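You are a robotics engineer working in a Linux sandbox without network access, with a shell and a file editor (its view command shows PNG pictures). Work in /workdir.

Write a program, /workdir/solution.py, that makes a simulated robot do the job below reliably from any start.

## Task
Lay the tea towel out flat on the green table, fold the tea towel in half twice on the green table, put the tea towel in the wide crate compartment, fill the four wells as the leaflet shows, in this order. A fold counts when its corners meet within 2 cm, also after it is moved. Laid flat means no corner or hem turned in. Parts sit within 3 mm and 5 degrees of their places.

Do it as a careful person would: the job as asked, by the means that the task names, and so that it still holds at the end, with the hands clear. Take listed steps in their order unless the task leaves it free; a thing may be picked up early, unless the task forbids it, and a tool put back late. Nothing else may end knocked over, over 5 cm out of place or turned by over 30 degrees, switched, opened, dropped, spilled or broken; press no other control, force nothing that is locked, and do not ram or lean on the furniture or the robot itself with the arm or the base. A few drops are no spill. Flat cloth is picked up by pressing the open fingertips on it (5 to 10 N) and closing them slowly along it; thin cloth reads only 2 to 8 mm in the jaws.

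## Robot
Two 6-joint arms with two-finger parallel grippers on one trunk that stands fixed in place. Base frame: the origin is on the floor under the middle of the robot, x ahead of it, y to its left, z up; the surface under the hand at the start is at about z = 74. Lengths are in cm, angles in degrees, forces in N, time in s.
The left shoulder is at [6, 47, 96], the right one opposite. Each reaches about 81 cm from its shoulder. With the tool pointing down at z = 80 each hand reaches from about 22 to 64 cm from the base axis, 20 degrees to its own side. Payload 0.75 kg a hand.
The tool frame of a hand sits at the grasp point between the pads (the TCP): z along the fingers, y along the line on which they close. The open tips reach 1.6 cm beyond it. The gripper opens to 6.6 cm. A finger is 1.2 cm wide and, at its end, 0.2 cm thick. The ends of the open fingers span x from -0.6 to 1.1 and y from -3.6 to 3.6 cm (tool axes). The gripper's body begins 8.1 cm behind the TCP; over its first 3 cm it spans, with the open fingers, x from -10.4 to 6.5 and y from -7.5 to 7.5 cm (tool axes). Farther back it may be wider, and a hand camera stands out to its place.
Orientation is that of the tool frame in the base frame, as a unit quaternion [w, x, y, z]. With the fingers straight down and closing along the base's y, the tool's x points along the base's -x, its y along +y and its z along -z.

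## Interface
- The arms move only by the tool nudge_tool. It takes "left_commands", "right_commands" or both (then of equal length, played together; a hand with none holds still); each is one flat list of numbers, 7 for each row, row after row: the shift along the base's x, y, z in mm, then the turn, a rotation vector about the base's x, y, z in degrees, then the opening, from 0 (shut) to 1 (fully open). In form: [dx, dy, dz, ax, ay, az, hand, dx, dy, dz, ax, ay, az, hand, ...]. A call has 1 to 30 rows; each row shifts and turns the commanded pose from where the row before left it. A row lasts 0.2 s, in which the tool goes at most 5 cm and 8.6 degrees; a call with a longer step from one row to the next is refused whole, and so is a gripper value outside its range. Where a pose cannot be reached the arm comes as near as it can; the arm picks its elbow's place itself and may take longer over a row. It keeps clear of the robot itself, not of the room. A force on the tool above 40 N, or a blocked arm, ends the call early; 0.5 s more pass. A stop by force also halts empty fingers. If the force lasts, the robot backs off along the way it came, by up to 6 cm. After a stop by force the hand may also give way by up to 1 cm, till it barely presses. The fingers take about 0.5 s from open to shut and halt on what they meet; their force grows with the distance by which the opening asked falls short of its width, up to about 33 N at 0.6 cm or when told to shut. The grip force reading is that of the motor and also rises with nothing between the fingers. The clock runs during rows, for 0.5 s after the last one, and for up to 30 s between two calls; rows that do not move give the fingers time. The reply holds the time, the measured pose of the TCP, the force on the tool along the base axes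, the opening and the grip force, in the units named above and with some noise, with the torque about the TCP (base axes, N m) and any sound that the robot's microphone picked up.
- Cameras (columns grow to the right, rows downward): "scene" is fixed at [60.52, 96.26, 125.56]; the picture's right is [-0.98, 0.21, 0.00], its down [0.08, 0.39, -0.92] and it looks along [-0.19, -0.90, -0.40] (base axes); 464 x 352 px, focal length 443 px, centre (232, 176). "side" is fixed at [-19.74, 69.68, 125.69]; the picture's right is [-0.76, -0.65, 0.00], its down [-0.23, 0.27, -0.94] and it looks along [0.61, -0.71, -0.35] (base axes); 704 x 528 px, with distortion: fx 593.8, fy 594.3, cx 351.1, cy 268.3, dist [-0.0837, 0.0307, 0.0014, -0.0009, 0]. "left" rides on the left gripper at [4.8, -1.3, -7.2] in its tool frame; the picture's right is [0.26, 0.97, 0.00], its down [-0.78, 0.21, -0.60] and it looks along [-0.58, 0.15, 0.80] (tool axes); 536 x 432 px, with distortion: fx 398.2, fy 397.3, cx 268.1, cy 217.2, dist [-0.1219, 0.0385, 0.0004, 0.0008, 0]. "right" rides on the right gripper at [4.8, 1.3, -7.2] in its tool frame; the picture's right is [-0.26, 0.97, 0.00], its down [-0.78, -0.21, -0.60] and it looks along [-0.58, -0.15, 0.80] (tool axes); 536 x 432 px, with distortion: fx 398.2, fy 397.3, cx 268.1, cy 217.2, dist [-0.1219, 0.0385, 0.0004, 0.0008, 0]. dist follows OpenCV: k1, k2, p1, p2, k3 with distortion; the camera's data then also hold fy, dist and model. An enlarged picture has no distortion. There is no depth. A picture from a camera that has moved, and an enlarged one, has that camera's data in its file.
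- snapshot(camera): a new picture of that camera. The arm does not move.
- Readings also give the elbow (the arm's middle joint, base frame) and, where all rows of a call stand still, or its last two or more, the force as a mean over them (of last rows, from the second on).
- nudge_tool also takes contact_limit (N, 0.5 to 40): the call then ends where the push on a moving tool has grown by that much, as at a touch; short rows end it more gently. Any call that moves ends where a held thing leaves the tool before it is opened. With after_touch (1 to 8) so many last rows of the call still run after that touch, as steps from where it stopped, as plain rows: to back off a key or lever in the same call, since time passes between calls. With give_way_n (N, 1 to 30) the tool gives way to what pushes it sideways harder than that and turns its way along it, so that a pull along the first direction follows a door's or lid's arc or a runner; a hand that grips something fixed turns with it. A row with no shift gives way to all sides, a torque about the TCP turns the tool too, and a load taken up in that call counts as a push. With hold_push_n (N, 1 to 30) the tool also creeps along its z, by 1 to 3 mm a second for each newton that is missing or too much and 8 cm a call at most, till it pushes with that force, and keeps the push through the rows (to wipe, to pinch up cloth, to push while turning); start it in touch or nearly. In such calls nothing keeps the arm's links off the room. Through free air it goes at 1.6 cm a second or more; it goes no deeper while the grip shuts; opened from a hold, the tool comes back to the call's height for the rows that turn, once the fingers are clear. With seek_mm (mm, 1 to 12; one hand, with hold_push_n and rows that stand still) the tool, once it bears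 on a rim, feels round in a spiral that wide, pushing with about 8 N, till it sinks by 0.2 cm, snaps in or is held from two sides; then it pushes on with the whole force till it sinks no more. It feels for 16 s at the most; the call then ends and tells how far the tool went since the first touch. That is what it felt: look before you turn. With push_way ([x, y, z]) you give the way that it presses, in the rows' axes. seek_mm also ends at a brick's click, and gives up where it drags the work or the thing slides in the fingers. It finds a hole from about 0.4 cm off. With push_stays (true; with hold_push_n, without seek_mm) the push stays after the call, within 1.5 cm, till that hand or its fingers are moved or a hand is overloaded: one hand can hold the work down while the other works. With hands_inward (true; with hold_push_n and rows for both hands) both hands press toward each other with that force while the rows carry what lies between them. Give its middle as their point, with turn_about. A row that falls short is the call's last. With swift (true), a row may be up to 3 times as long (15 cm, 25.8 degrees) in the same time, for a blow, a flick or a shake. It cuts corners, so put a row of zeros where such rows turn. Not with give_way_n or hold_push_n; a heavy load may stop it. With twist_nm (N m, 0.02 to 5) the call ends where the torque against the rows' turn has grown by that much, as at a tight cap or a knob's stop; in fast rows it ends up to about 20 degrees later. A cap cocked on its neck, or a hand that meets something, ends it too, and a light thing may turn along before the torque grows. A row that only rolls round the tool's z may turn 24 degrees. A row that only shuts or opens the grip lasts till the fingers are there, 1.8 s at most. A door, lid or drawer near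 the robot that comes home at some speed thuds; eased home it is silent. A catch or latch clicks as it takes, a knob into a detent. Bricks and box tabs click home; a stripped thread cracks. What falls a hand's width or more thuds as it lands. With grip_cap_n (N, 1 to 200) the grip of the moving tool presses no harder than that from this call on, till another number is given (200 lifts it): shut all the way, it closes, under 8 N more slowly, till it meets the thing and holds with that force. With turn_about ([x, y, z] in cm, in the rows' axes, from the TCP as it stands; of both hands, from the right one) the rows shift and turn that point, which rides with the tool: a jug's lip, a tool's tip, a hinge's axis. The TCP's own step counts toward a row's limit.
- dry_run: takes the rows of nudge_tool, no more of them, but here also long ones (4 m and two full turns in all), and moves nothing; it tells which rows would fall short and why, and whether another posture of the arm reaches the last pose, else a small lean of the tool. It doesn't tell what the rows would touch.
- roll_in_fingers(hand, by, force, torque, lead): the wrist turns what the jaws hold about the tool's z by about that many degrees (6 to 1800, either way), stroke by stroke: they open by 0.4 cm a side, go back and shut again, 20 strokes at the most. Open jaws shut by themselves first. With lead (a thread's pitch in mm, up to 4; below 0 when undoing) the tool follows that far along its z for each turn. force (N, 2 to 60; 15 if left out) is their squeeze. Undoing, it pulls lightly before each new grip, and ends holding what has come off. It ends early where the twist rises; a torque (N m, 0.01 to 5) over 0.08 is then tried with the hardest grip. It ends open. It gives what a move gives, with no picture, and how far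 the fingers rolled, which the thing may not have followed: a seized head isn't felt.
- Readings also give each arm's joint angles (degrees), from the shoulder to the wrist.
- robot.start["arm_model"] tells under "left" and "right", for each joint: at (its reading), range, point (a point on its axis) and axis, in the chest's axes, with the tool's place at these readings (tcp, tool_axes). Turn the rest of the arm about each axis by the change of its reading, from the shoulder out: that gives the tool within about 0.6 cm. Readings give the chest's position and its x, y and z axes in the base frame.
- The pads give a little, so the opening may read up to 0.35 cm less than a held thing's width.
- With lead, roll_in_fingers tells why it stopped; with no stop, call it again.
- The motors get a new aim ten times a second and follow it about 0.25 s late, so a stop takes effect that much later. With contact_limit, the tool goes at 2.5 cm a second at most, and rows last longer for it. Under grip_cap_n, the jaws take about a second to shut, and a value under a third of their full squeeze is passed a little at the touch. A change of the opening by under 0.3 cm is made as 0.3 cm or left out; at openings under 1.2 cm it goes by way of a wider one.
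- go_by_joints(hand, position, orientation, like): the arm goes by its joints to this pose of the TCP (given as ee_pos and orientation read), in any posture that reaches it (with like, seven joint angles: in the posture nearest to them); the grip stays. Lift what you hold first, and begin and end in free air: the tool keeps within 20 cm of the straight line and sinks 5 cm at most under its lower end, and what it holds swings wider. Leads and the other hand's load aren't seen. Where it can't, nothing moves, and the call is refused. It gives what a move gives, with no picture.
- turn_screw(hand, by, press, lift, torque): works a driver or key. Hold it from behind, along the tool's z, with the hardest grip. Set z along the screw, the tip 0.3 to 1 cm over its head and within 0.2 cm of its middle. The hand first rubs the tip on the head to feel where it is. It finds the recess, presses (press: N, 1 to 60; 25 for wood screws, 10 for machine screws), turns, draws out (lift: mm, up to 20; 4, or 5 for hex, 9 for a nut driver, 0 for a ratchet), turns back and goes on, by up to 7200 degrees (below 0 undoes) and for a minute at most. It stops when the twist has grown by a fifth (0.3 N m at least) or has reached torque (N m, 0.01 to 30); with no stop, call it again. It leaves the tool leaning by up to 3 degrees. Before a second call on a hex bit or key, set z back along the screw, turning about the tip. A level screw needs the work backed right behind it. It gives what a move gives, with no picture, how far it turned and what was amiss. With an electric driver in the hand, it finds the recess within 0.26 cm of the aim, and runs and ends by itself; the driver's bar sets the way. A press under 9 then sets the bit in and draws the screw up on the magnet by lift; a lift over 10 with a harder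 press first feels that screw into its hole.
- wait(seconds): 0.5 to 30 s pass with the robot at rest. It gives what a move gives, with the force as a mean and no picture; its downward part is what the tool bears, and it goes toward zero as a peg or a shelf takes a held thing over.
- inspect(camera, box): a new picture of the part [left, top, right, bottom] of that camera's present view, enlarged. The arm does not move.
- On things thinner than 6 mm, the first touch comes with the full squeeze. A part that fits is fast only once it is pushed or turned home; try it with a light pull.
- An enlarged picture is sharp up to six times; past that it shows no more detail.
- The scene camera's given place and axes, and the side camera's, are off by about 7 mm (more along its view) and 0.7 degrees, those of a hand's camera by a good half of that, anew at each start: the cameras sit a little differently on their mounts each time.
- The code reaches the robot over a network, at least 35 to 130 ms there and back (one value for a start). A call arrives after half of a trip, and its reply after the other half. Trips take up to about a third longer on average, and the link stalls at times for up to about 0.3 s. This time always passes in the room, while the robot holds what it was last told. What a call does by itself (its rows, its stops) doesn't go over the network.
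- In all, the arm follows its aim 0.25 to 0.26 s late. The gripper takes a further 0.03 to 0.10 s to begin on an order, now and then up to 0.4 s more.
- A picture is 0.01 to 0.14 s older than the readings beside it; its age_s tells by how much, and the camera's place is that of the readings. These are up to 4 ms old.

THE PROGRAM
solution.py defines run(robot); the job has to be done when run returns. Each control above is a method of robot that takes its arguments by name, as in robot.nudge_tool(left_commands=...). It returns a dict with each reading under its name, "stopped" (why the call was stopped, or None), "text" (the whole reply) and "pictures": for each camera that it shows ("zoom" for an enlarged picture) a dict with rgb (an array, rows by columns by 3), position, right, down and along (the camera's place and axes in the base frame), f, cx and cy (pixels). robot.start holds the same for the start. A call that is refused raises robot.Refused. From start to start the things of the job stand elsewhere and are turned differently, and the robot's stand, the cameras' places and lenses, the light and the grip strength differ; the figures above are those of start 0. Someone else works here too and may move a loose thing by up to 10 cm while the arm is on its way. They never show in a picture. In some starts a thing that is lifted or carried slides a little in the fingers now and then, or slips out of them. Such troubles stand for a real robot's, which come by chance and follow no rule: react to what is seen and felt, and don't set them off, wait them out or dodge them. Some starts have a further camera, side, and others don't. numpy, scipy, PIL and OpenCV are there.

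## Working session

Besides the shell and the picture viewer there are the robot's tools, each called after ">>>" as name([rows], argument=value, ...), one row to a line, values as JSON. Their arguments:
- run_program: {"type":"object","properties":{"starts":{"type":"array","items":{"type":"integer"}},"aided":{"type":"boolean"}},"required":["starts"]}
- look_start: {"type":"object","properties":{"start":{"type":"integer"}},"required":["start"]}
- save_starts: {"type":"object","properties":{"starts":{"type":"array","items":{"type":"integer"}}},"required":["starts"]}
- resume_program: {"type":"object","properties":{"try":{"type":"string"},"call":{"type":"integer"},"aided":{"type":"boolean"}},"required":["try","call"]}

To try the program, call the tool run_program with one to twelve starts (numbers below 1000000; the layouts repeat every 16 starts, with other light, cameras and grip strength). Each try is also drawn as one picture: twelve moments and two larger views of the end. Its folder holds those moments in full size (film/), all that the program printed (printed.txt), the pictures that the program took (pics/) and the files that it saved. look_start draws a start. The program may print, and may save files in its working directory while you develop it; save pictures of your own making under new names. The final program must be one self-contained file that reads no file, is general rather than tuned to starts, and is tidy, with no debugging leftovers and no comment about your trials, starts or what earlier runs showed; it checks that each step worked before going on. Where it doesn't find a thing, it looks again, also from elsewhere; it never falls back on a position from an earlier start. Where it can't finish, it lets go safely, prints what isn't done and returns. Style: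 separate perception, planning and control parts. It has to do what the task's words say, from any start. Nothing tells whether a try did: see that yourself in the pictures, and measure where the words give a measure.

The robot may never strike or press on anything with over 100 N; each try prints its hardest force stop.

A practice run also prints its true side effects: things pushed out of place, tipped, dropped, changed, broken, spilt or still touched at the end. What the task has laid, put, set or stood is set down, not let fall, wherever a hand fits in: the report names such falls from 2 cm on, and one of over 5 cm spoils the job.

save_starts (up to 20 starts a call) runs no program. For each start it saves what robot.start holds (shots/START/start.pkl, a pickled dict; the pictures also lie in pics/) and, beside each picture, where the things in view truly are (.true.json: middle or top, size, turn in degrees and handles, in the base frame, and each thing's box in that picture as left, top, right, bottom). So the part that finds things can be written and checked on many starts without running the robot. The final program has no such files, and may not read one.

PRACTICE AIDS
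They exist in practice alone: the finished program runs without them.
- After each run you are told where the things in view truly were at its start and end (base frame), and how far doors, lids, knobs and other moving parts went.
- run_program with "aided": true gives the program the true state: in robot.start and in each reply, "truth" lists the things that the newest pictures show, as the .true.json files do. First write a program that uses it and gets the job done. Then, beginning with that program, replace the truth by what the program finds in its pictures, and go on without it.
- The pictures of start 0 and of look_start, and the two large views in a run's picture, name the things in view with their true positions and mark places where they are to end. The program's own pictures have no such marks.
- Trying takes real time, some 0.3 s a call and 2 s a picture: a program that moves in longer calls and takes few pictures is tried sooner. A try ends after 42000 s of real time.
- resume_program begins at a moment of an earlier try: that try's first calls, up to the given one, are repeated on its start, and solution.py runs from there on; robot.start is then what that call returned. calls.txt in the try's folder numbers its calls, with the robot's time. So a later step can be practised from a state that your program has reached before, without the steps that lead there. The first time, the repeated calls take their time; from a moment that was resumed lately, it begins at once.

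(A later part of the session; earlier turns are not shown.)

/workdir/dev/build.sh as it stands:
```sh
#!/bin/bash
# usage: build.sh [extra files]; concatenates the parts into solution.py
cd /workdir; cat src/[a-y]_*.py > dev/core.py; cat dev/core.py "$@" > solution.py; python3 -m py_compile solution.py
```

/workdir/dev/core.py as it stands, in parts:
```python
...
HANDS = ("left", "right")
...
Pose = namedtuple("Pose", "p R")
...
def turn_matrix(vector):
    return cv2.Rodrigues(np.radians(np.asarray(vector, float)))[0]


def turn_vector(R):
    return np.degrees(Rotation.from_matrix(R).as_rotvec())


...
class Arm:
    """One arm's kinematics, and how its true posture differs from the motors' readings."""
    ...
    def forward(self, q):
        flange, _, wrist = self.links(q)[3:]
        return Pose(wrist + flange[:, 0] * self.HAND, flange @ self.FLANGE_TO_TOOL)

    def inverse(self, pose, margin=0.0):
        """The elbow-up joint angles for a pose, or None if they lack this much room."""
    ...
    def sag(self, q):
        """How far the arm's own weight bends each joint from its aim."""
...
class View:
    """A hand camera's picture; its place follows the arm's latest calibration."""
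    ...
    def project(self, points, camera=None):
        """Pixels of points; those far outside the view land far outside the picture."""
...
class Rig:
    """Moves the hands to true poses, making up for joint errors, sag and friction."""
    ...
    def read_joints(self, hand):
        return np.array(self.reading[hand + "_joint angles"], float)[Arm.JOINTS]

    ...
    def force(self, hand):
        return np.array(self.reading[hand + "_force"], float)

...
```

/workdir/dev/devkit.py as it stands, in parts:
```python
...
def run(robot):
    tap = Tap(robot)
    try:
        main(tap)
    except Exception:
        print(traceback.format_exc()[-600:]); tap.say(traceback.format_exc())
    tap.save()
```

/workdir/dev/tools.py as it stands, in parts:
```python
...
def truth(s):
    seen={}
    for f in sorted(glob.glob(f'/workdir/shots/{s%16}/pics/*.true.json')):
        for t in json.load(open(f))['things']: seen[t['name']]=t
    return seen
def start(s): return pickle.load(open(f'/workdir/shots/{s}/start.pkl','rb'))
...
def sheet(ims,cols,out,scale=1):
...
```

View /workdir/start0/pics/000_side.png

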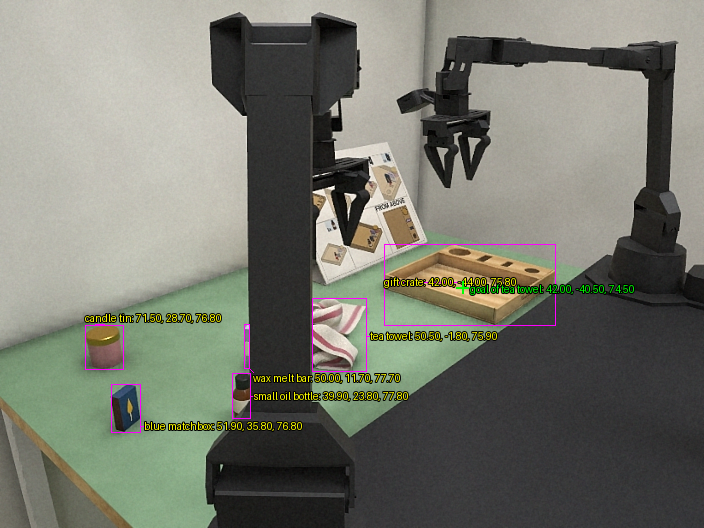

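View /workdir/runs/005_start3/film.png

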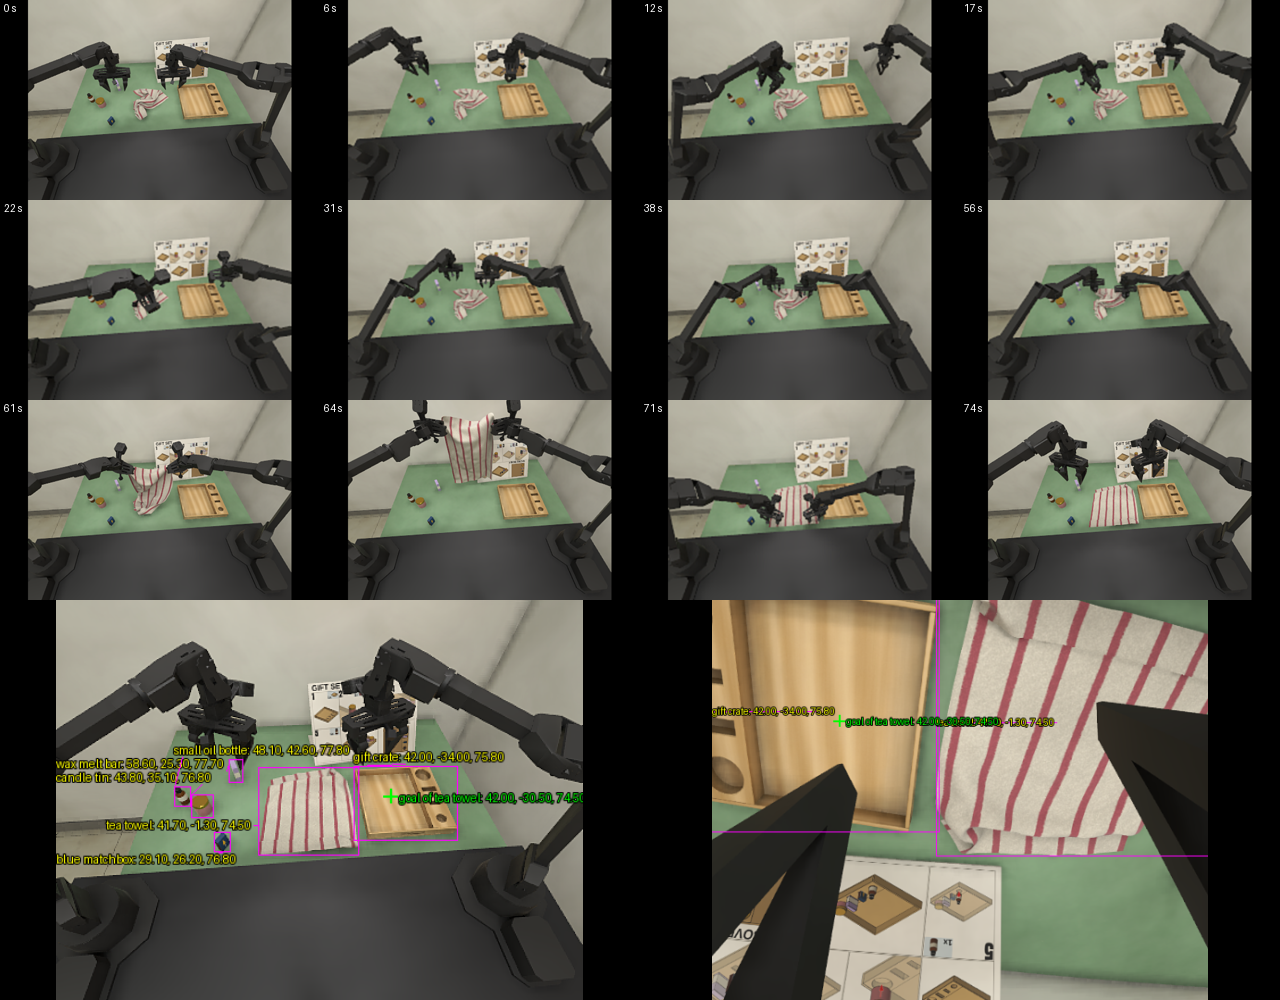

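```bash
cd /workdir/dev; cat > t1.py <<'E'
from tools import *
np.set_printoptions(precision=1,suppress=True,linewidth=220)
for s in range(16):
    T=truth(s); t=T['green table']['top']
    print(s,'tab',t[:2],'|',' '.join('%s(%.0f,%.0f)'%(n.split()[-1][:4],*T[n]['centre'][:2]) for n in('candle tin','wax melt bar','blue matchbox','small oil bottle') if n in T),'| tw',' '.join('(%.0f,%.0f,%.0f)'%(c[0],c[1],c[2]-74) for c in T['tea towel']['own_corners']), [ (n,T[n]['centre'][:2],T[n].get('yaw')) for n in T if 'leaf' in n or 'card' in n])
ims=[]
for s in (0,12,2,3):
    L=pickle.load(open(f'/workdir/runs/005_start{s}/log.pkl','rb'))
    P=[(n,r['pictures']) for n,kw,r in L if n=='snapshot' and kw['camera'] in('left','right')][20:24]
    ims+=[list(p.values())[0]['rgb'] for n,p in P]
sheet(ims,4,'a.png',0.75)
E
python3 t1.py; grep -v NOTE ../runs/005_start0/dev.txt | tail -32 | cut -c1-170
```

```text
0 tab [54.9, -14.0] | tin(72,29) bar(50,12) matc(52,36) bott(40,24) | tw (43,6,0) (51,5,0) (61,6,0) (52,-19,0) []
1 tab [54.9, -19.0] | tin(58,1) bar(54,16) matc(40,17) bott(34,25) | tw (36,-2,0) (44,-1,0) (52,3,0) (53,-24,0) [('leaflet', [70.7, -44.4], -80.0)]
2 tab [54.9, -4.0] | tin(48,20) bar(69,24) matc(48,50) bott(30,22) | tw (38,15,0) (43,10,0) (56,0,3) (33,-11,0) []
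3 tab [55.0, -4.0] | tin(44,35) bar(59,25) matc(29,26) bott(48,43) | tw (34,12,0) (42,11,0) (56,14,0) (47,-12,0) []
4 tab [55.0, -14.0] | tin(64,16) bar(56,17) matc(51,39) bott(30,7) | tw (41,10,0) (47,5,0) (61,-3,0) (38,-13,0) []
5 tab [54.9, -4.0] | tin(59,48) bar(28,35) matc(41,22) bott(34,41) | tw (38,19,0) (47,19,0) (60,20,3) (50,-6,0) []
6 tab [55.0, -14.0] | tin(33,11) bar(48,15) matc(60,23) bott(54,32) | tw (39,3,0) (45,-3,0) (58,-9,0) (33,-22,0) []
7 tab [54.9, -14.0] | tin(39,13) bar(36,34) matc(31,23) bott(69,21) | tw (46,12,0) (52,7,0) (59,3,1) (42,-10,0) []
8 tab [59.9, -19.0] | tin(47,8) bar(56,18) matc(30,5) bott(58,26) | tw (40,0,0) (48,-0,0) (61,2,3) (50,-24,0) [('leaflet', [78.4, -52.2], -88.0)]
9 tab [54.9, -14.0] | tin(52,22) bar(45,36) matc(31,7) bott(27,30) | tw (41,9,0) (47,5,0) (60,2,0) (38,-14,0) []
10 tab [54.9, -14.0] | tin(48,35) bar(49,20) matc(61,36) bott(26,8) | tw (44,5,0) (53,3,0) (63,4,0) (55,-19,0) [('leaflet', [76.3, -41.7], -92.0)]
11 tab [54.9, -14.0] | tin(68,17) bar(49,26) matc(38,23) bott(24,27) | tw (39,8,0) (47,3,0) (62,2,0) (46,-18,0) []
12 tab [55.0, -14.0] | tin(55,26) bar(32,29) matc(45,37) bott(40,17) | tw (38,11,0) (46,9,0) (58,9,4) (51,-14,0) []
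13 tab [59.9, -19.0] | tin(61,4) bar(51,18) matc(30,14) bott(44,36) | tw (42,-6,0) (50,-8,0) (63,-7,0) (51,-31,0) []
14 tab [55.0, -24.0] | tin(42,28) bar(38,6) matc(49,9) bott(29,15) | tw (42,-5,0) (49,-10,0) (59,-13,3) (40,-28,0) []
15 tab [54.9, -14.0] | tin(55,39) bar(32,27) matc(32,8) bott(50,16) | tw (33,3,0) (44,3,0) (58,9,2) (48,-17,0) []
       [-0.67,  0.  , -0.74]])), 'right': Pose(p=array([ 52.41, -16.12,  75.6 ]), R=array([[-1.,  0.,  0.],
       [ 0.,  1.,  0.],
       [ 0.,  0., -1.]]))}
[31 32s] above l [58.15  3.96 88.08] err [-0.28 -0.28  0.15] [-0.6 -0.3  0. ] F [-11.5  12.2   0.7] op 4.0 0.1
[31 32s] above r [ 52.39 -15.97  87.81] err [-0.02  0.15  0.21] [ 0.  -0.1  0.1] F [-11.   -7.7  -0.3] op 4.0 0.1
[32 34s] near l [58.25  4.14 79.39] err [-0.19 -0.1   0.47] [-0.5  0.   0.3] F [-10.5  10.6   3.7] op 4.0 0.1
[32 34s] near r [ 52.43 -15.98  78.77] err [0.02 0.14 0.17] [-0.1 -0.1 -0.1] F [1.  0.8 2.5] op 4.0 0.0
[33 35s] settled l [58.39  4.19 78.89] err [-0.05 -0.05 -0.04] [ 0.1 -0.  -0.2] F [-10.8  11.6   3.9] op 4.0 0.1
[33 35s] settled r [ 52.35 -16.03  78.52] err [-0.05  0.09 -0.08] [-0.1 -0.1  0.2] F [2.5 1.1 1.9] op 4.0 0.1
[36 37s] dz 0.6 l [58.62  4.11 76.44] err [ 0.19 -0.13 -0.09] [ 0.1 -0.2 -0.3] F [-11.   11.2   4.1] op 4.0 0.1
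[36 37s] dz 0.6 r [ 52.32 -16.05  76.29] err [-0.08  0.07  0.09] [-0.  -0.2  0.3] F [1.9 1.7 2.7] op 4.0 0.0
[37 38s] dz 0.3 l [58.76  4.16 76.23] err [ 0.33 -0.08  0.01] [-0.  -0.2 -0.1] F [-10.1  11.2   4.5] op 4.0 0.1
[37 38s] dz 0.3 r [ 52.29 -16.07  76.  ] err [-0.11  0.05  0.1 ] [-0.1 -0.1  0.3] F [1.  1.  3.2] op 4.0 0.0
[38 39s] dz 0.0 l [58.82  4.17 76.17] err [ 0.39 -0.07  0.25] [ 0.  -0.4 -0.1] F [-8.7 10.9  5.3] op 4.0 0.0
[38 39s] dz 0.0 r [ 52.27 -16.08  75.66] err [-0.13  0.04  0.06] [-0.1 -0.1  0.3] F [1.2 2.1 3. ] op 4.0 0.0
[39 40s] dz -0.3 l [58.91  4.12 76.2 ] err [ 0.48 -0.12  0.57] [-0.  -0.7 -0.1] F [-5.8  6.6  5.1] op 4.0 0.0
[39 40s] dz -0.3 r [ 52.33 -16.04  75.66] err [-0.07  0.08  0.36] [ 0.  -0.2  0.3] F [-3.8 -1.7  6.6] op 4.0 0.4
[40 42s] dz -0.6 l [58.96  4.16 75.89] err [ 0.53 -0.08  0.57] [ 0.1 -1.  -0.2] F [-8.6  9.1  7.6] op 4.0 0.0
[40 42s] dz -0.6 r [ 52.36 -16.02  75.66] err [-0.04  0.1   0.66] [ 0.1 -0.3  0.3] F [-6.3 -3.4  9.9] op 4.0 0.3
[41 50s] shut l [59.    3.94 76.01] err [ 0.57 -0.3   0.69] [-0.6 -1.  -0.2] F [-4.   4.5  5.8] op 0.0 26.1
[41 50s] shut r [ 52.57 -16.08  75.66] err [0.17 0.04 0.66] [ 0.3 -0.5  0.5] F [-6.4 -4.2  7.5] op 0.2 32.8
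[44 52s] up l [58.43  4.49 79.53] err [-0.    0.25 -1.39] [ 1.   0.8 -0.2] F [ 5.5 -6.9 -5.2] op 0.0 25.7
[44 52s] up r [ 52.37 -16.21  79.75] err [-0.04 -0.09 -0.85] [-0.4  0.6  0.5] F [-0.4 -0.7 -6. ] op 0.2 33.6
[46 54s] up l [48.2  12.85 99.42] err [ 0.2  -0.15 -0.58] [ 0.4 -0.  -0.4] F [ 5.8 -6.8 -0.4] op 0.0 25.9
[46 54s] up r [ 48.02 -13.02  99.46] err [ 0.02 -0.02 -0.54] [ 0.2  0.5 -0.2] F [7.9 7.  1.2] op 0.2 33.0
[48 54s] {'name': 'tea towel', 'centre': [49.1, -5.5, 80.4], 'corners': [[38.5, 3.1, 75.5], [53.2, -23.1, 74.7], [54.8, -23.5, 74.7], [48.6, 5.7, 74.7]], 'top_z': 100.2, 
[49 58s] up l [ 55.9   12.86 121.51] err [-0.1  -0.14 -0.49] [0.1 0.2 0.1] F [-7.   5.9 -1.4] op 0.0 25.7
[49 58s] up r [ 56.03 -13.18 121.61] err [ 0.03 -0.18 -0.39] [-0.1  0.6 -0.1] F [-6.8 -5.3 -0.3] op 0.2 33.5
[51 58s] {'name': 'tea towel', 'centre': [58.9, -12.4, 97.3], 'corners': [[53.1, -5.4, 79.2], [56.0, -22.3, 94.5], [60.1, -22.3, 96.1], [62.6, -5.5, 74.6]], 'top_z': 123.
[52 62s] laid l [27.11 12.98 77.58] err [ 0.11 -0.02 -0.42] [ 0.1 -0.1 -0.4] F [-3.7  6.8  2.7] op 0.0 25.6
[52 62s] laid r [ 26.97 -13.25  77.88] err [-0.03 -0.25 -0.12] [ 0.2 -0.2  0.4] F [-3.7 -6.5  2. ] op 0.2 32.9
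[56 67s] {'name': 'tea towel', 'centre': [46.8, -12.6, 75.5], 'corners': [[26.9, -12.4, 74.1], [25.5, -15.4, 75.0], [65.5, -8.2, 74.1], [62.5, -4.7, 74.1]], 'top_z': 79.3
```

View /workdir/view/a.png

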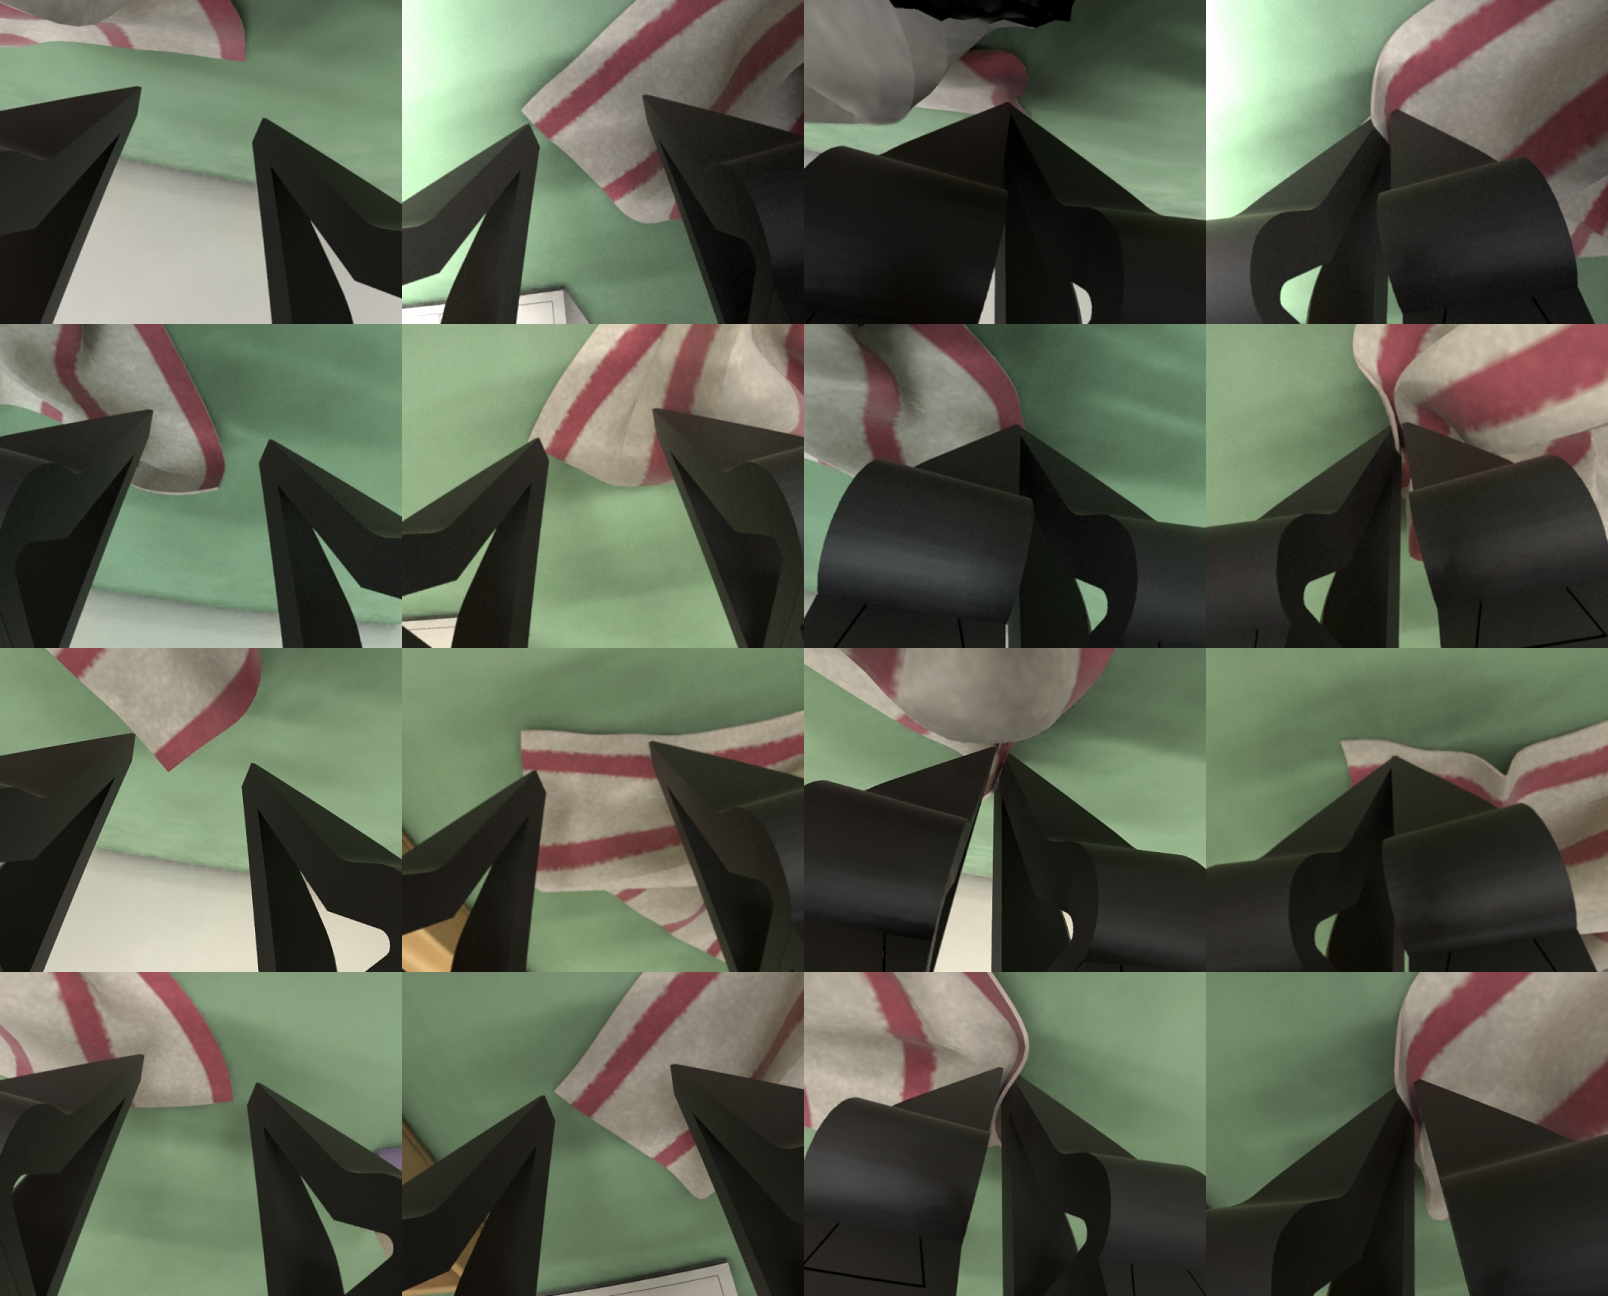

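```bash
cd /workdir/dev; ./build.sh; cat > t2.py <<'E'
from tools import *
from core import *
np.set_printoptions(precision=2,suppress=True,linewidth=220)
class Fake: pass
def seq(s,run='005'):
    L=pickle.load(open(f'/workdir/runs/{run}_start{s}/log.pkl','rb')); f=Fake(); f.start=L[0][2]; g=Rig(f)
    out={h:[] for h in HANDS}; aim=dict(g.aim)
    for h in HANDS: out[h].append(dict(n=0,q=g.read_joints(h),path=[g.arms[h].inverse(aim[h],-20)],rest=9,arm=g.arms[h],F=g.force(h)))
    for i,(n,kw,r) in enumerate(L):
        if n!='nudge_tool': continue
        if r['stopped'] or 'out of reach' in r['text']: break
        for h in HANDS:
            rows=np.reshape(kw.get(h+'_commands',[]),(-1,7)); path=[]; rest=0
            for row in rows:
                aim[h]=Pose(aim[h].p+row[:3]/10,turn_matrix(row[3:6])@aim[h].R); path.append(g.arms[h].inverse(aim[h],-20))
                rest=rest+1 if abs(row[:6]).max()<1e-6 else 0
            if len(rows): out[h].append(dict(n=i,q=np.array(r[h+'_joint angles'])[Arm.JOINTS],path=path,rest=rest,arm=g.arms[h],F=np.array(r[h+'_force'])))
    return out
if __name__=='__main__':
  for s in (3,5):
    o=seq(s)
    for h in ['left']:
        prev=None
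        for e in o[h]:
            a=e['arm']; qa=e['path'][-1]
            print(s,h[0],e['n'],e['rest'],len(e['path']),'last step',(qa-(e['path'][-2-e['rest']] if len(e['path'])>1+e['rest'] else prev if prev is not None else qa)).round(1),'err-sag',e['q']-qa-a.sag(e['q']),'sag',a.sag(e['q'])[1:5]); prev=qa
E
python3 t2.py
```

```text
3 l 0 9 1 last step [0. 0. 0. 0. 0. 0.] err-sag [-0.  0.  0.  0. -0. -0.] sag [0.93 0.55 0.09 0.05]
3 l 1 1 6 last step [-4.3  1.1 -4.9  2.   6.7 -3.5] err-sag [ 0.36 -0.86  1.32 -0.18 -0.38  0.3 ] sag [ 0.97  0.51 -0.04 -0.06]
3 l 4 1 6 last step [ 0.5  0.8  0.2 -2.6 -4.7  2.6] err-sag [-0.31 -0.62 -0.22  0.15  0.16 -0.63] sag [1.08 0.55 0.11 0.09]
3 l 7 1 8 last step [-0.4 -2.3  3.7  2.3 -2.4 -5.6] err-sag [ 0.57  0.91 -0.67 -0.4   0.44  0.74] sag [ 0.85  0.57 -0.11  0.17]
3 l 10 1 13 last step [-0.8 -0.   2.  -1.3 -2.  -6.8] err-sag [ 0.55  0.47 -0.38 -0.52 -0.08  0.89] sag [ 0.78  0.51 -0.07  0.11]
3 l 13 1 10 last step [ 4.1  3.6 -6.9 -0.2  6.9  8.7] err-sag [ 0.2  -1.42  1.56  0.03 -0.47 -0.35] sag [ 1.25  0.51  0.05 -0.1 ]
3 l 16 1 9 last step [-1.1 -0.9  0.8  2.5 -3.3  2.6] err-sag [ 0.27  1.01 -0.63 -0.26  0.61 -0.4 ] sag [ 1.22  0.56 -0.12  0.11]
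3 l 19 1 8 last step [ 0.1 -0.5  3.1 -2.  -3.1 -5.2] err-sag [-0.37  0.96 -0.67  0.14  0.19  0.29] sag [ 1.18  0.56 -0.04  0.15]
3 l 22 1 9 last step [ 1.6 -1.4  0.  -2.4  1.6 -2.7] err-sag [-0.42  0.45  0.12  0.04 -0.49  0.23] sag [1.   0.56 0.12 0.13]
3 l 25 1 7 last step [ 2.6 -0.2  0.5  1.2 -3.5  6.6] err-sag [ 0.01  0.72 -0.09 -0.42 -0.28  0.11] sag [1.02 0.59 0.1  0.29]
3 l 28 1 7 last step [-4.5  0.4  0.6  3.8 -1.7 -2.3] err-sag [ 0.37 -0.75 -0.19 -0.56  0.16  0.76] sag [ 1.06  0.59 -0.1   0.31]
3 l 31 0 16 last step [-0.8  2.8 -3.4 -0.9  2.3  2.6] err-sag [ 0.27 -0.65  0.31  0.07 -0.25 -0.43] sag [1.53 0.56 0.08 0.1 ]
3 l 32 0 5 last step [-0.   1.3  0.8  0.  -2.2 -0. ] err-sag [ 0.28 -0.22 -1.08 -0.04  0.7   0.  ] sag [1.54 0.54 0.08 0.09]
3 l 34 1 2 last step [ 0.1 -1.5  1.   0.  -0.5 -1. ] err-sag [ 0.19  1.24 -0.64 -0.15  0.11  0.4 ] sag [1.53 0.54 0.08 0.09]
3 l 35 1 2 last step [-0.  -0.4 -1.4  0.1  0.8  1.1] err-sag [ 0.2   1.17 -0.03 -0.14  0.19 -0.55] sag [1.53 0.54 0.08 0.09]
3 l 38 2 5 last step [-0.   0.7  0.1  0.  -0.8 -0. ] err-sag [ 0.1  -0.4  -0.2  -0.05  0.21 -0.45] sag [1.53 0.54 0.08 0.09]
3 l 39 2 3 last step [-0.   0.3  0.   0.  -0.3 -0. ] err-sag [ 0.1  -0.58 -0.22 -0.05  0.32 -0.35] sag [1.53 0.54 0.08 0.09]
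3 l 40 2 3 last step [-0.   0.3  0.   0.  -0.3 -0. ] err-sag [ 0.1  -0.56 -0.34 -0.05  0.32 -0.35] sag [1.54 0.54 0.08 0.1 ]
3 l 41 2 3 last step [-0.   0.3  0.   0.  -0.3 -0. ] err-sag [ 0.1  -0.66 -0.34 -0.05  0.21 -0.34] sag [1.54 0.54 0.08 0.1 ]
3 l 42 2 3 last step [-0.   0.3 -0.   0.  -0.3 -0. ] err-sag [ 0.1  -0.55 -0.34 -0.05  0.31 -0.34] sag [1.54 0.54 0.08 0.1 ]
3 l 43 11 11 last step [0. 0. 0. 0. 0. 0.] err-sag [ 0.   -0.55 -0.34 -0.05  0.   -0.14] sag [1.54 0.54 0.08 0.1 ]
3 l 46 0 4 last step [ 0.  -0.9 -0.8 -0.   1.8  0. ] err-sag [-0.    1.27 -0.22 -0.04  0.38 -0.16] sag [1.53 0.55 0.08 0.09]
3 l 48 0 10 last step [ 0.5 -3.3  3.1 -3.6 -3.7  1. ] err-sag [-0.29  0.79 -0.39 -0.02  0.31 -0.  ] sag [1.02 0.59 0.15 0.34]
3 l 51 5 13 last step [-0.8  1.  -3.4 -8.9 -1.6  7.9] err-sag [ 0.62 -0.75  0.77  0.9   0.74 -0.58] sag [1.03 0.63 0.12 0.15]
3 l 54 0 19 last step [ 0.9  3.6 -0.7  3.9  1.3 -1.9] err-sag [-0.08 -0.18  0.37 -0.37 -0.39  0.59] sag [1.04 0.4  0.05 0.1 ]
3 l 55 4 4 last step [0. 0. 0. 0. 0. 0.] err-sag [ 0.02 -0.08  0.27  0.13 -0.29  0.29] sag [1.05 0.4  0.05 0.1 ]
3 l 56 0 11 last step [-0.6  1.2 -7.2  0.2  6.5 -0.3] err-sag [ 0.52 -1.13  1.99 -0.27 -1.09  0.2 ] sag [0.94 0.54 0.04 0.07]
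5 l 0 9 1 last step [0. 0. 0. 0. 0. 0.] err-sag [ 0. -0.  0.  0. -0. -0.] sag [0.87 0.55 0.07 0.06]
5 l 1 1 6 last step [-2.2  1.8 -5.6  2.   6.7 -1.4] err-sag [ 0.26 -0.56  0.62 -0.18  0.02  0.1 ] sag [ 0.98  0.51 -0.04 -0.06]
5 l 4 1 6 last step [ 0.5  0.8  0.2 -2.6 -4.7  2.6] err-sag [-0.41 -0.62 -0.32  0.25  0.05 -0.23] sag [1.08 0.55 0.11 0.09]
5 l 7 1 8 last step [-0.4 -2.3  3.7  2.3 -2.4 -5.6] err-sag [ 0.37  0.61 -0.38 -0.4   0.14  0.54] sag [ 0.84  0.57 -0.11  0.17]
5 l 10 1 13 last step [-0.8 -0.   2.  -1.3 -2.  -6.8] err-sag [ 0.35  0.47 -0.28 -0.12 -0.18  0.49] sag [ 0.78  0.51 -0.08  0.11]
5 l 13 1 10 last step [ 4.1  3.6 -6.9 -0.2  6.9  8.7] err-sag [ 0.   -0.83  0.86  0.03 -0.27 -0.15] sag [ 1.26  0.51  0.05 -0.1 ]
5 l 16 1 9 last step [-1.1 -0.9  0.8  2.5 -3.3  2.6] err-sag [ 0.37  0.71 -0.23 -0.26  0.01 -0.1 ] sag [ 1.22  0.56 -0.12  0.12]
5 l 19 1 8 last step [ 0.1 -0.5  3.1 -2.  -3.1 -5.2] err-sag [-0.17  0.96 -0.57 -0.26  0.09  0.39] sag [ 1.18  0.56 -0.03  0.15]
5 l 22 1 9 last step [ 1.6 -1.4  0.  -2.4  1.6 -2.7] err-sag [-0.12  0.45  0.22 -0.06 -0.59  0.33] sag [1.   0.56 0.12 0.13]
5 l 25 1 7 last step [ 2.6 -0.2  0.5  1.2 -3.5  6.6] err-sag [-0.09  0.72 -0.19 -0.12 -0.08 -0.29] sag [1.02 0.59 0.1  0.29]
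5 l 28 1 7 last step [-4.5  0.4  0.6  3.8 -1.7 -2.3] err-sag [-0.03 -0.55 -0.29 -0.06  0.06 -0.14] sag [ 1.06  0.59 -0.1   0.31]
5 l 31 0 19 last step [-1.1  2.3 -2.7 -0.6  2.1  2.1] err-sag [ 0.01 -0.33 -0.34  0.21  0.31 -0.66] sag [1.52 0.55 0.05 0.06]
5 l 32 0 5 last step [-0.   1.3  0.9  0.  -2.2 -0. ] err-sag [ 0.01 -0.4  -1.02 -0.1   0.52 -0.24] sag [1.53 0.54 0.05 0.06]
5 l 33 1 2 last step [ 0.   0.3 -0.2  0.1 -0.  -1.2] err-sag [-0.04 -0.63 -0.65 -0.21  0.23  0.29] sag [1.53 0.54 0.05 0.06]
5 l 38 2 5 last step [-0.   0.8  0.   0.  -0.8 -0. ] err-sag [-0.04 -0.48 -0.83 -0.21  0.46  0.3 ] sag [1.53 0.53 0.05 0.06]
5 l 39 2 3 last step [-0.   0.3 -0.   0.  -0.3 -0. ] err-sag [-0.04 -0.68 -0.72 -0.21  0.44  0.31] sag [1.53 0.53 0.05 0.06]
5 l 40 2 3 last step [-0.   0.3 -0.   0.  -0.3 -0. ] err-sag [-0.04 -0.88 -0.61 -0.21  0.32  0.21] sag [1.54 0.53 0.05 0.06]
5 l 41 2 3 last step [-0.   0.3 -0.   0.  -0.3 -0. ] err-sag [-0.04 -1.19 -0.58 -0.21  0.4   0.11] sag [1.54 0.53 0.05 0.06]
5 l 42 2 3 last step [-0.   0.3 -0.   0.  -0.3 -0. ] err-sag [-0.04 -1.5  -0.63 -0.21  0.67  0.11] sag [1.54 0.53 0.05 0.06]
5 l 43 11 11 last step [0. 0. 0. 0. 0. 0.] err-sag [ 0.36 -1.5  -0.53 -0.01  0.06  0.11] sag [1.54 0.53 0.05 0.07]
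5 l 46 0 4 last step [ 0.  -1.  -0.7 -0.   1.7  0. ] err-sag [ 0.26  1.29  0.04  0.11  0.35 -0.12] sag [1.53 0.54 0.04 0.05]
5 l 48 0 11 last step [ 1.4 -2.9  2.6 -4.5 -2.9  2.7] err-sag [-0.21  0.72 -0.32  0.33  0.17 -0.46] sag [1.01 0.58 0.17 0.31]
5 l 51 5 13 last step [-0.8  0.9 -3.3 -9.4 -1.4  8.4] err-sag [ 0.37 -0.79  0.9   1.51  0.05 -1.47] sag [1.02 0.63 0.18 0.13]
5 l 54 0 19 last step [ 0.9  3.7 -0.8  4.   1.3 -2. ] err-sag [-0.24 -0.56  0.61 -0.35 -0.2   0.42] sag [1.03 0.38 0.04 0.05]
5 l 55 4 4 last step [0. 0. 0. 0. 0. 0.] err-sag [-0.04 -0.36  0.41 -0.25  0.1   0.12] sag [1.04 0.38 0.04 0.05]
5 l 56 0 11 last step [-0.6  1.  -6.9  0.2  6.4 -0.3] err-sag [ 0.35 -0.95  1.33 -0.25 -0.72  0.39] sag [0.93 0.53 0.02 0.02]
```

```bash
cd /workdir/dev; cat > t3.py <<'E'
from t2 import *
S=[0,1,2,3,4,5,8,9,12,13,14,15]
rows=[]
for s in S:
    o=seq(s)
    for h in HANDS:
        hist=[o[h][0]['path'][0]]
        for k,e in enumerate(o[h][1:]):
            hist+=e['path']; a=e['arm']; H=np.array(hist)
            if 12<=k<=21: continue
            d=np.diff(H,axis=0)
            # direction by play operator
            lag=np.zeros(6)
            for st in d: lag=np.clip(lag+st/np.array([.3,.7,.5,.15,.2,.3]),-1,1)
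            w=0.45**np.arange(len(d))[::-1]
            v=(d*w[:,None]).sum(0)
            rows.append((s,h,k,lag,v,e['q']-H[-1],a.sag(e['q'])))
for j in range(6):
    print('joint',j)
    for s in S:
      out=[]
      for h in HANDS:
        R=[r for r in rows if r[0]==s and r[1]==h]
        A=np.array([[r[3][j],r[4][j],1] for r in R]); b=np.array([r[5][j]-r[6][j] for r in R])
        x=np.linalg.lstsq(A,b,rcond=None)[0]; out+=[len(b),x,round(np.std(A@x-b),2)]
      if s in(0,2,3,5,12,15): print(s,*out)
    A=np.array([[r[3][j],r[3][j]*abs(r[6][j]),r[4][j],r[6][j],1] for r in rows]); b=np.array([r[5][j] for r in rows]); x=np.linalg.lstsq(A,b,rcond=None)[0]; print('all',x,np.std(A@x-b).round(2))
E
python3 t3.py
```

```text
joint 0
0 15 [-0.42  0.09  0.08] 0.15 15 [-0.32  0.02  0.23] 0.16
2 15 [-0.4   0.11  0.03] 0.1 17 [-0.36  0.02  0.18] 0.09
3 16 [-0.37  0.07  0.14] 0.15 17 [-0.32 -0.04  0.1 ] 0.17
5 15 [-0.27  0.07  0.03] 0.13 17 [-0.26  0.    0.14] 0.1
12 17 [-0.35  0.1   0.02] 0.11 15 [-0.34  0.01  0.05] 0.09
15 17 [-0.28  0.07  0.08] 0.09 15 [-0.26 -0.01  0.13] 0.07
all [-0.34  0.    0.05  0.    0.1 ] 0.16
joint 1
0 15 [-0.63 -0.02 -0.07] 0.24 15 [-0.59 -0.    0.12] 0.2
2 15 [-0.64 -0.06  0.  ] 0.24 17 [-0.54 -0.02  0.22] 0.22
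3 16 [-0.73  0.02  0.03] 0.35 17 [-0.58 -0.04  0.13] 0.2
5 15 [-0.63  0.01  0.03] 0.18 17 [-0.54 -0.    0.17] 0.21
12 17 [-0.72 -0.03  0.07] 0.2 15 [-0.52 -0.06  0.05] 0.17
15 17 [-0.62 -0.04  0.07] 0.2 15 [-0.5  -0.02  0.09] 0.15
all [-0.35 -0.27 -0.03  1.05  0.04] 0.23
joint 2
0 15 [-0.41 -0.02  0.27] 0.39 15 [-0.61 -0.    0.02] 0.34
2 15 [-0.4  -0.09  0.19] 0.39 17 [-0.44 -0.04 -0.  ] 0.26
3 16 [-0.33 -0.13  0.07] 0.35 17 [-0.45 -0.06  0.18] 0.26
5 15 [-0.21 -0.09 -0.03] 0.34 17 [-0.61  0.03 -0.04] 0.52
12 17 [-0.4  -0.08  0.29] 0.24 15 [-0.34 -0.06  0.21] 0.2
15 17 [-0.19 -0.07  0.13] 0.24 15 [-0.39 -0.01  0.11] 0.2
all [-0.05 -0.62 -0.05  1.4  -0.04] 0.34
joint 3
0 15 [-0.13 -0.   -0.1 ] 0.21 15 [-0.01 -0.04 -0.16] 0.19
2 15 [ 0.04 -0.07 -0.14] 0.16 17 [ 0.07 -0.04 -0.35] 0.37
3 16 [-0.16 -0.02 -0.09] 0.29 17 [-0.31  0.01 -0.08] 0.46
5 15 [-0.09 -0.02 -0.11] 0.14 17 [-0.2  -0.01 -0.14] 0.25
12 17 [-0.24  0.03 -0.04] 0.38 15 [-0.1  -0.02 -0.16] 0.18
15 17 [-0.02 -0.01 -0.12] 0.19 15 [-0.11  0.   -0.08] 0.15
all [-0.09 -0.   -0.01  1.5  -0.14] 0.26
joint 4
0 15 [-0.13  0.   -0.06] 0.31 15 [-0.07 -0.06 -0.07] 0.18
2 15 [-0.08 -0.04 -0.11] 0.25 17 [-0.15 -0.04 -0.03] 0.32
3 16 [-0.22 -0.05 -0.04] 0.28 17 [ 0.04 -0.06 -0.17] 0.31
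5 15 [ 0.05 -0.05 -0.02] 0.24 17 [ 0.   -0.06 -0.09] 0.39
12 17 [-0.06 -0.05 -0.15] 0.22 15 [ 0.02 -0.04 -0.19] 0.18
15 17 [-0.02 -0.04 -0.06] 0.2 15 [ 0.08 -0.03 -0.18] 0.16
all [ 0.04 -0.71 -0.05  0.66 -0.1 ] 0.27
joint 5
0 15 [-0.43  0.03  0.05] 0.26 15 [-0.29 -0.02  0.15] 0.24
2 15 [-0.33 -0.02  0.11] 0.2 17 [-0.13 -0.05  0.3 ] 0.42
3 16 [-0.35 -0.02  0.08] 0.25 17 [-0.55 -0.01 -0.1 ] 0.32
5 15 [-0.17 -0.04  0.02] 0.18 17 [-0.38 -0.01  0.08] 0.25
12 17 [-0.59  0.05 -0.08] 0.33 15 [-0.17 -0.05  0.14] 0.19
15 17 [-0.26 -0.01  0.01] 0.25 15 [-0.12 -0.04  0.2 ] 0.19
all [-0.33 -0.   -0.01  0.    0.09] 0.29
```

```bash
cd /workdir/dev; cat > t4.py <<'E'
from t2 import *
S=[0,1,2,3,4,5,8,9,12,13,14,15]
D={}
for s in S:
    o=seq(s)
    for h in HANDS:
        hist=[o[h][0]['path'][0]]; R=[]
        for k,e in enumerate(o[h][1:]):
            hist+=e['path']; a=e['arm']; H=np.array(hist)
            if 12<=k<=21: continue
            d=np.diff(H,axis=0); lag=np.zeros(6)
            for st in d: lag=np.clip(lag+st/np.array([.3,.7,.5,.15,.2,.3]),-1,1)
            v=(d*(0.45**np.arange(len(d))[::-1])[:,None]).sum(0)
            P=a.forward(H[-1]); J=np.array([(a.inverse(Pose(P.p+x[:3]*.01,P.R@turn_matrix(x[3:]*.01)),-30)-H[-1])/.01 for x in np.eye(6)]).T
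            R.append((lag,v,e['q']-H[-1],a.sag(e['q']),J))
        q0=o[h][0]['q']; A0=a.forward(o[h][0]['path'][0]); P0=a.forward(q0)
        D[s,h]=R,np.r_[P0.p-A0.p,turn_vector(A0.R.T@P0.R)]
keys=list(D); A=[];b=[];jj=[]
for i,k in enumerate(keys):
    for lag,v,e,sag,J in D[k][0]:
        for j in range(6):
            r=np.zeros(24+6*len(keys)); r[4*j:4*j+4]=lag[j],lag[j]*abs(sag[j]),v[j],sag[j]; r[24+6*i:30+6*i]=J[j]; A.append(r); b.append(e[j]); jj.append(j)
A=np.array(A);b=np.array(b);jj=np.array(jj); x=np.linalg.lstsq(A,b,rcond=None)[0]
print(x[:24].reshape(6,4)); print([round(np.std((A@x-b)[jj==j]),2) for j in range(6)])
for i,k in enumerate(keys[:10]): print(k,x[24+6*i:30+6*i],D[k][1])
E
python3 t4.py
```

```text
[[-0.33 -0.    0.04 -0.  ]
 [-0.23 -0.39 -0.03  1.08]
 [-0.42  0.02 -0.04  0.92]
 [-0.14  0.55 -0.02  0.96]
 [-0.01 -0.46 -0.04  0.12]
 [-0.27 -0.   -0.02  0.  ]]
[np.float64(0.15), np.float64(0.17), np.float64(0.25), np.float64(0.17), np.float64(0.23), np.float64(0.21)]
(0, 'left') [-0.14  0.03 -0.06 -0.05  0.19  0.05] [-0.11  0.08 -1.01 -1.17  1.06 -0.01]
(0, 'right') [-0.07  0.05 -0.17  0.16  0.27 -0.06] [-0.05 -0.01 -0.92  1.1   1.03 -0.  ]
(1, 'left') [-0.11  0.01 -0.08 -0.21  0.13 -0.02] [-0.09  0.08 -1.3  -1.39  1.13  0.  ]
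(1, 'right') [-0.05  0.03 -0.04  0.03  0.   -0.08] [-0.22 -0.11 -0.84  0.73  1.27  0.01]
(2, 'left') [-0.03  0.1  -0.03 -0.08  0.15 -0.14] [-0.04 -0.   -0.93 -1.11  1.04  0.01]
(2, 'right') [-0.02  0.02 -0.2   0.31  0.17 -0.08] [ 0.01  0.09 -1.18  1.44  0.91 -0.02]
(3, 'left') [-0.05  0.1  -0.21 -0.22  0.4  -0.06] [-0.09  0.06 -0.94 -1.12  1.04 -0.  ]
(3, 'right') [-0.1  -0.09 -0.16  0.14  0.42  0.04] [-0.09 -0.07 -1.15  1.28  1.1   0.  ]
(4, 'left') [-0.08  0.02 -0.19 -0.17  0.25  0.  ] [-0.07  0.04 -1.1  -1.24  1.09  0.  ]
(4, 'right') [-0.1  -0.01 -0.16  0.01  0.2   0.13] [-0.18 -0.13 -1.03  1.02  1.25  0.01]
```

```bash
cd /workdir/dev; cat >> tools.py <<'E'
np.set_printoptions(precision=2,suppress=True,linewidth=220)
def load(run,core,cal=None):
    """views of a run, with the call number and the truth of the moment"""
    import os
    L=pickle.load(open(f'/workdir/runs/{run}/log.pkl','rb')); st=L[0][2]
    s=int(run.split('start')[1].split('_')[0])
    if 'arm_model' not in st: st=start(s%16)
    arms={h:core.Arm(h,st) for h in core.HANDS}
    f=f'/workdir/runs/{run}/cal.pkl'
    if not os.path.exists(f): f=f'/workdir/runs/005_start{s}/cal.pkl'
    for h,e in (cal or pickle.load(open(f,'rb'))).items(): arms[h].errors=e
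    out=[]; last=L[0][2]; T={}
    for i,(n,kw,r) in enumerate(L):
        if 'left_ee_pos' in r: last=r
        T=dict(T,**{t['name']:t for t in r.get('truth',[])})
        if n=='snapshot' and kw['camera'] in core.HANDS:
            h=kw['camera']; v=core.View(r['pictures'][h],arms[h],np.array(last[h+'_joint angles'])[core.Arm.JOINTS],last[h+'_opening']); v.n=i; v.truth=T; out.append(v)
    return arms,out
def rect(v,z,x0,x1,y0,y1,res=.2):
    X,Y=np.meshgrid(np.arange(x1,x0,-res),np.arange(y1,y0,-res),indexing='ij')
    u=v.project(np.dstack([X,Y,np.full_like(X,z)])).astype(np.float32)
    return cv2.remap(v.rgb,u[...,0],u[...,1],cv2.INTER_LINEAR)
E
cat > t5.py <<'E'
from tools import *
import core
for s in (3,8):
    arms,V=load(f'005_start{s}',core)
    sheet([v.rgb for v in V[:20:2]]+[v.rgb for v in V[1:20:2]],5,f'a{s}.png',0.6)
E
python3 t5.py
```

```text
(no output)
```

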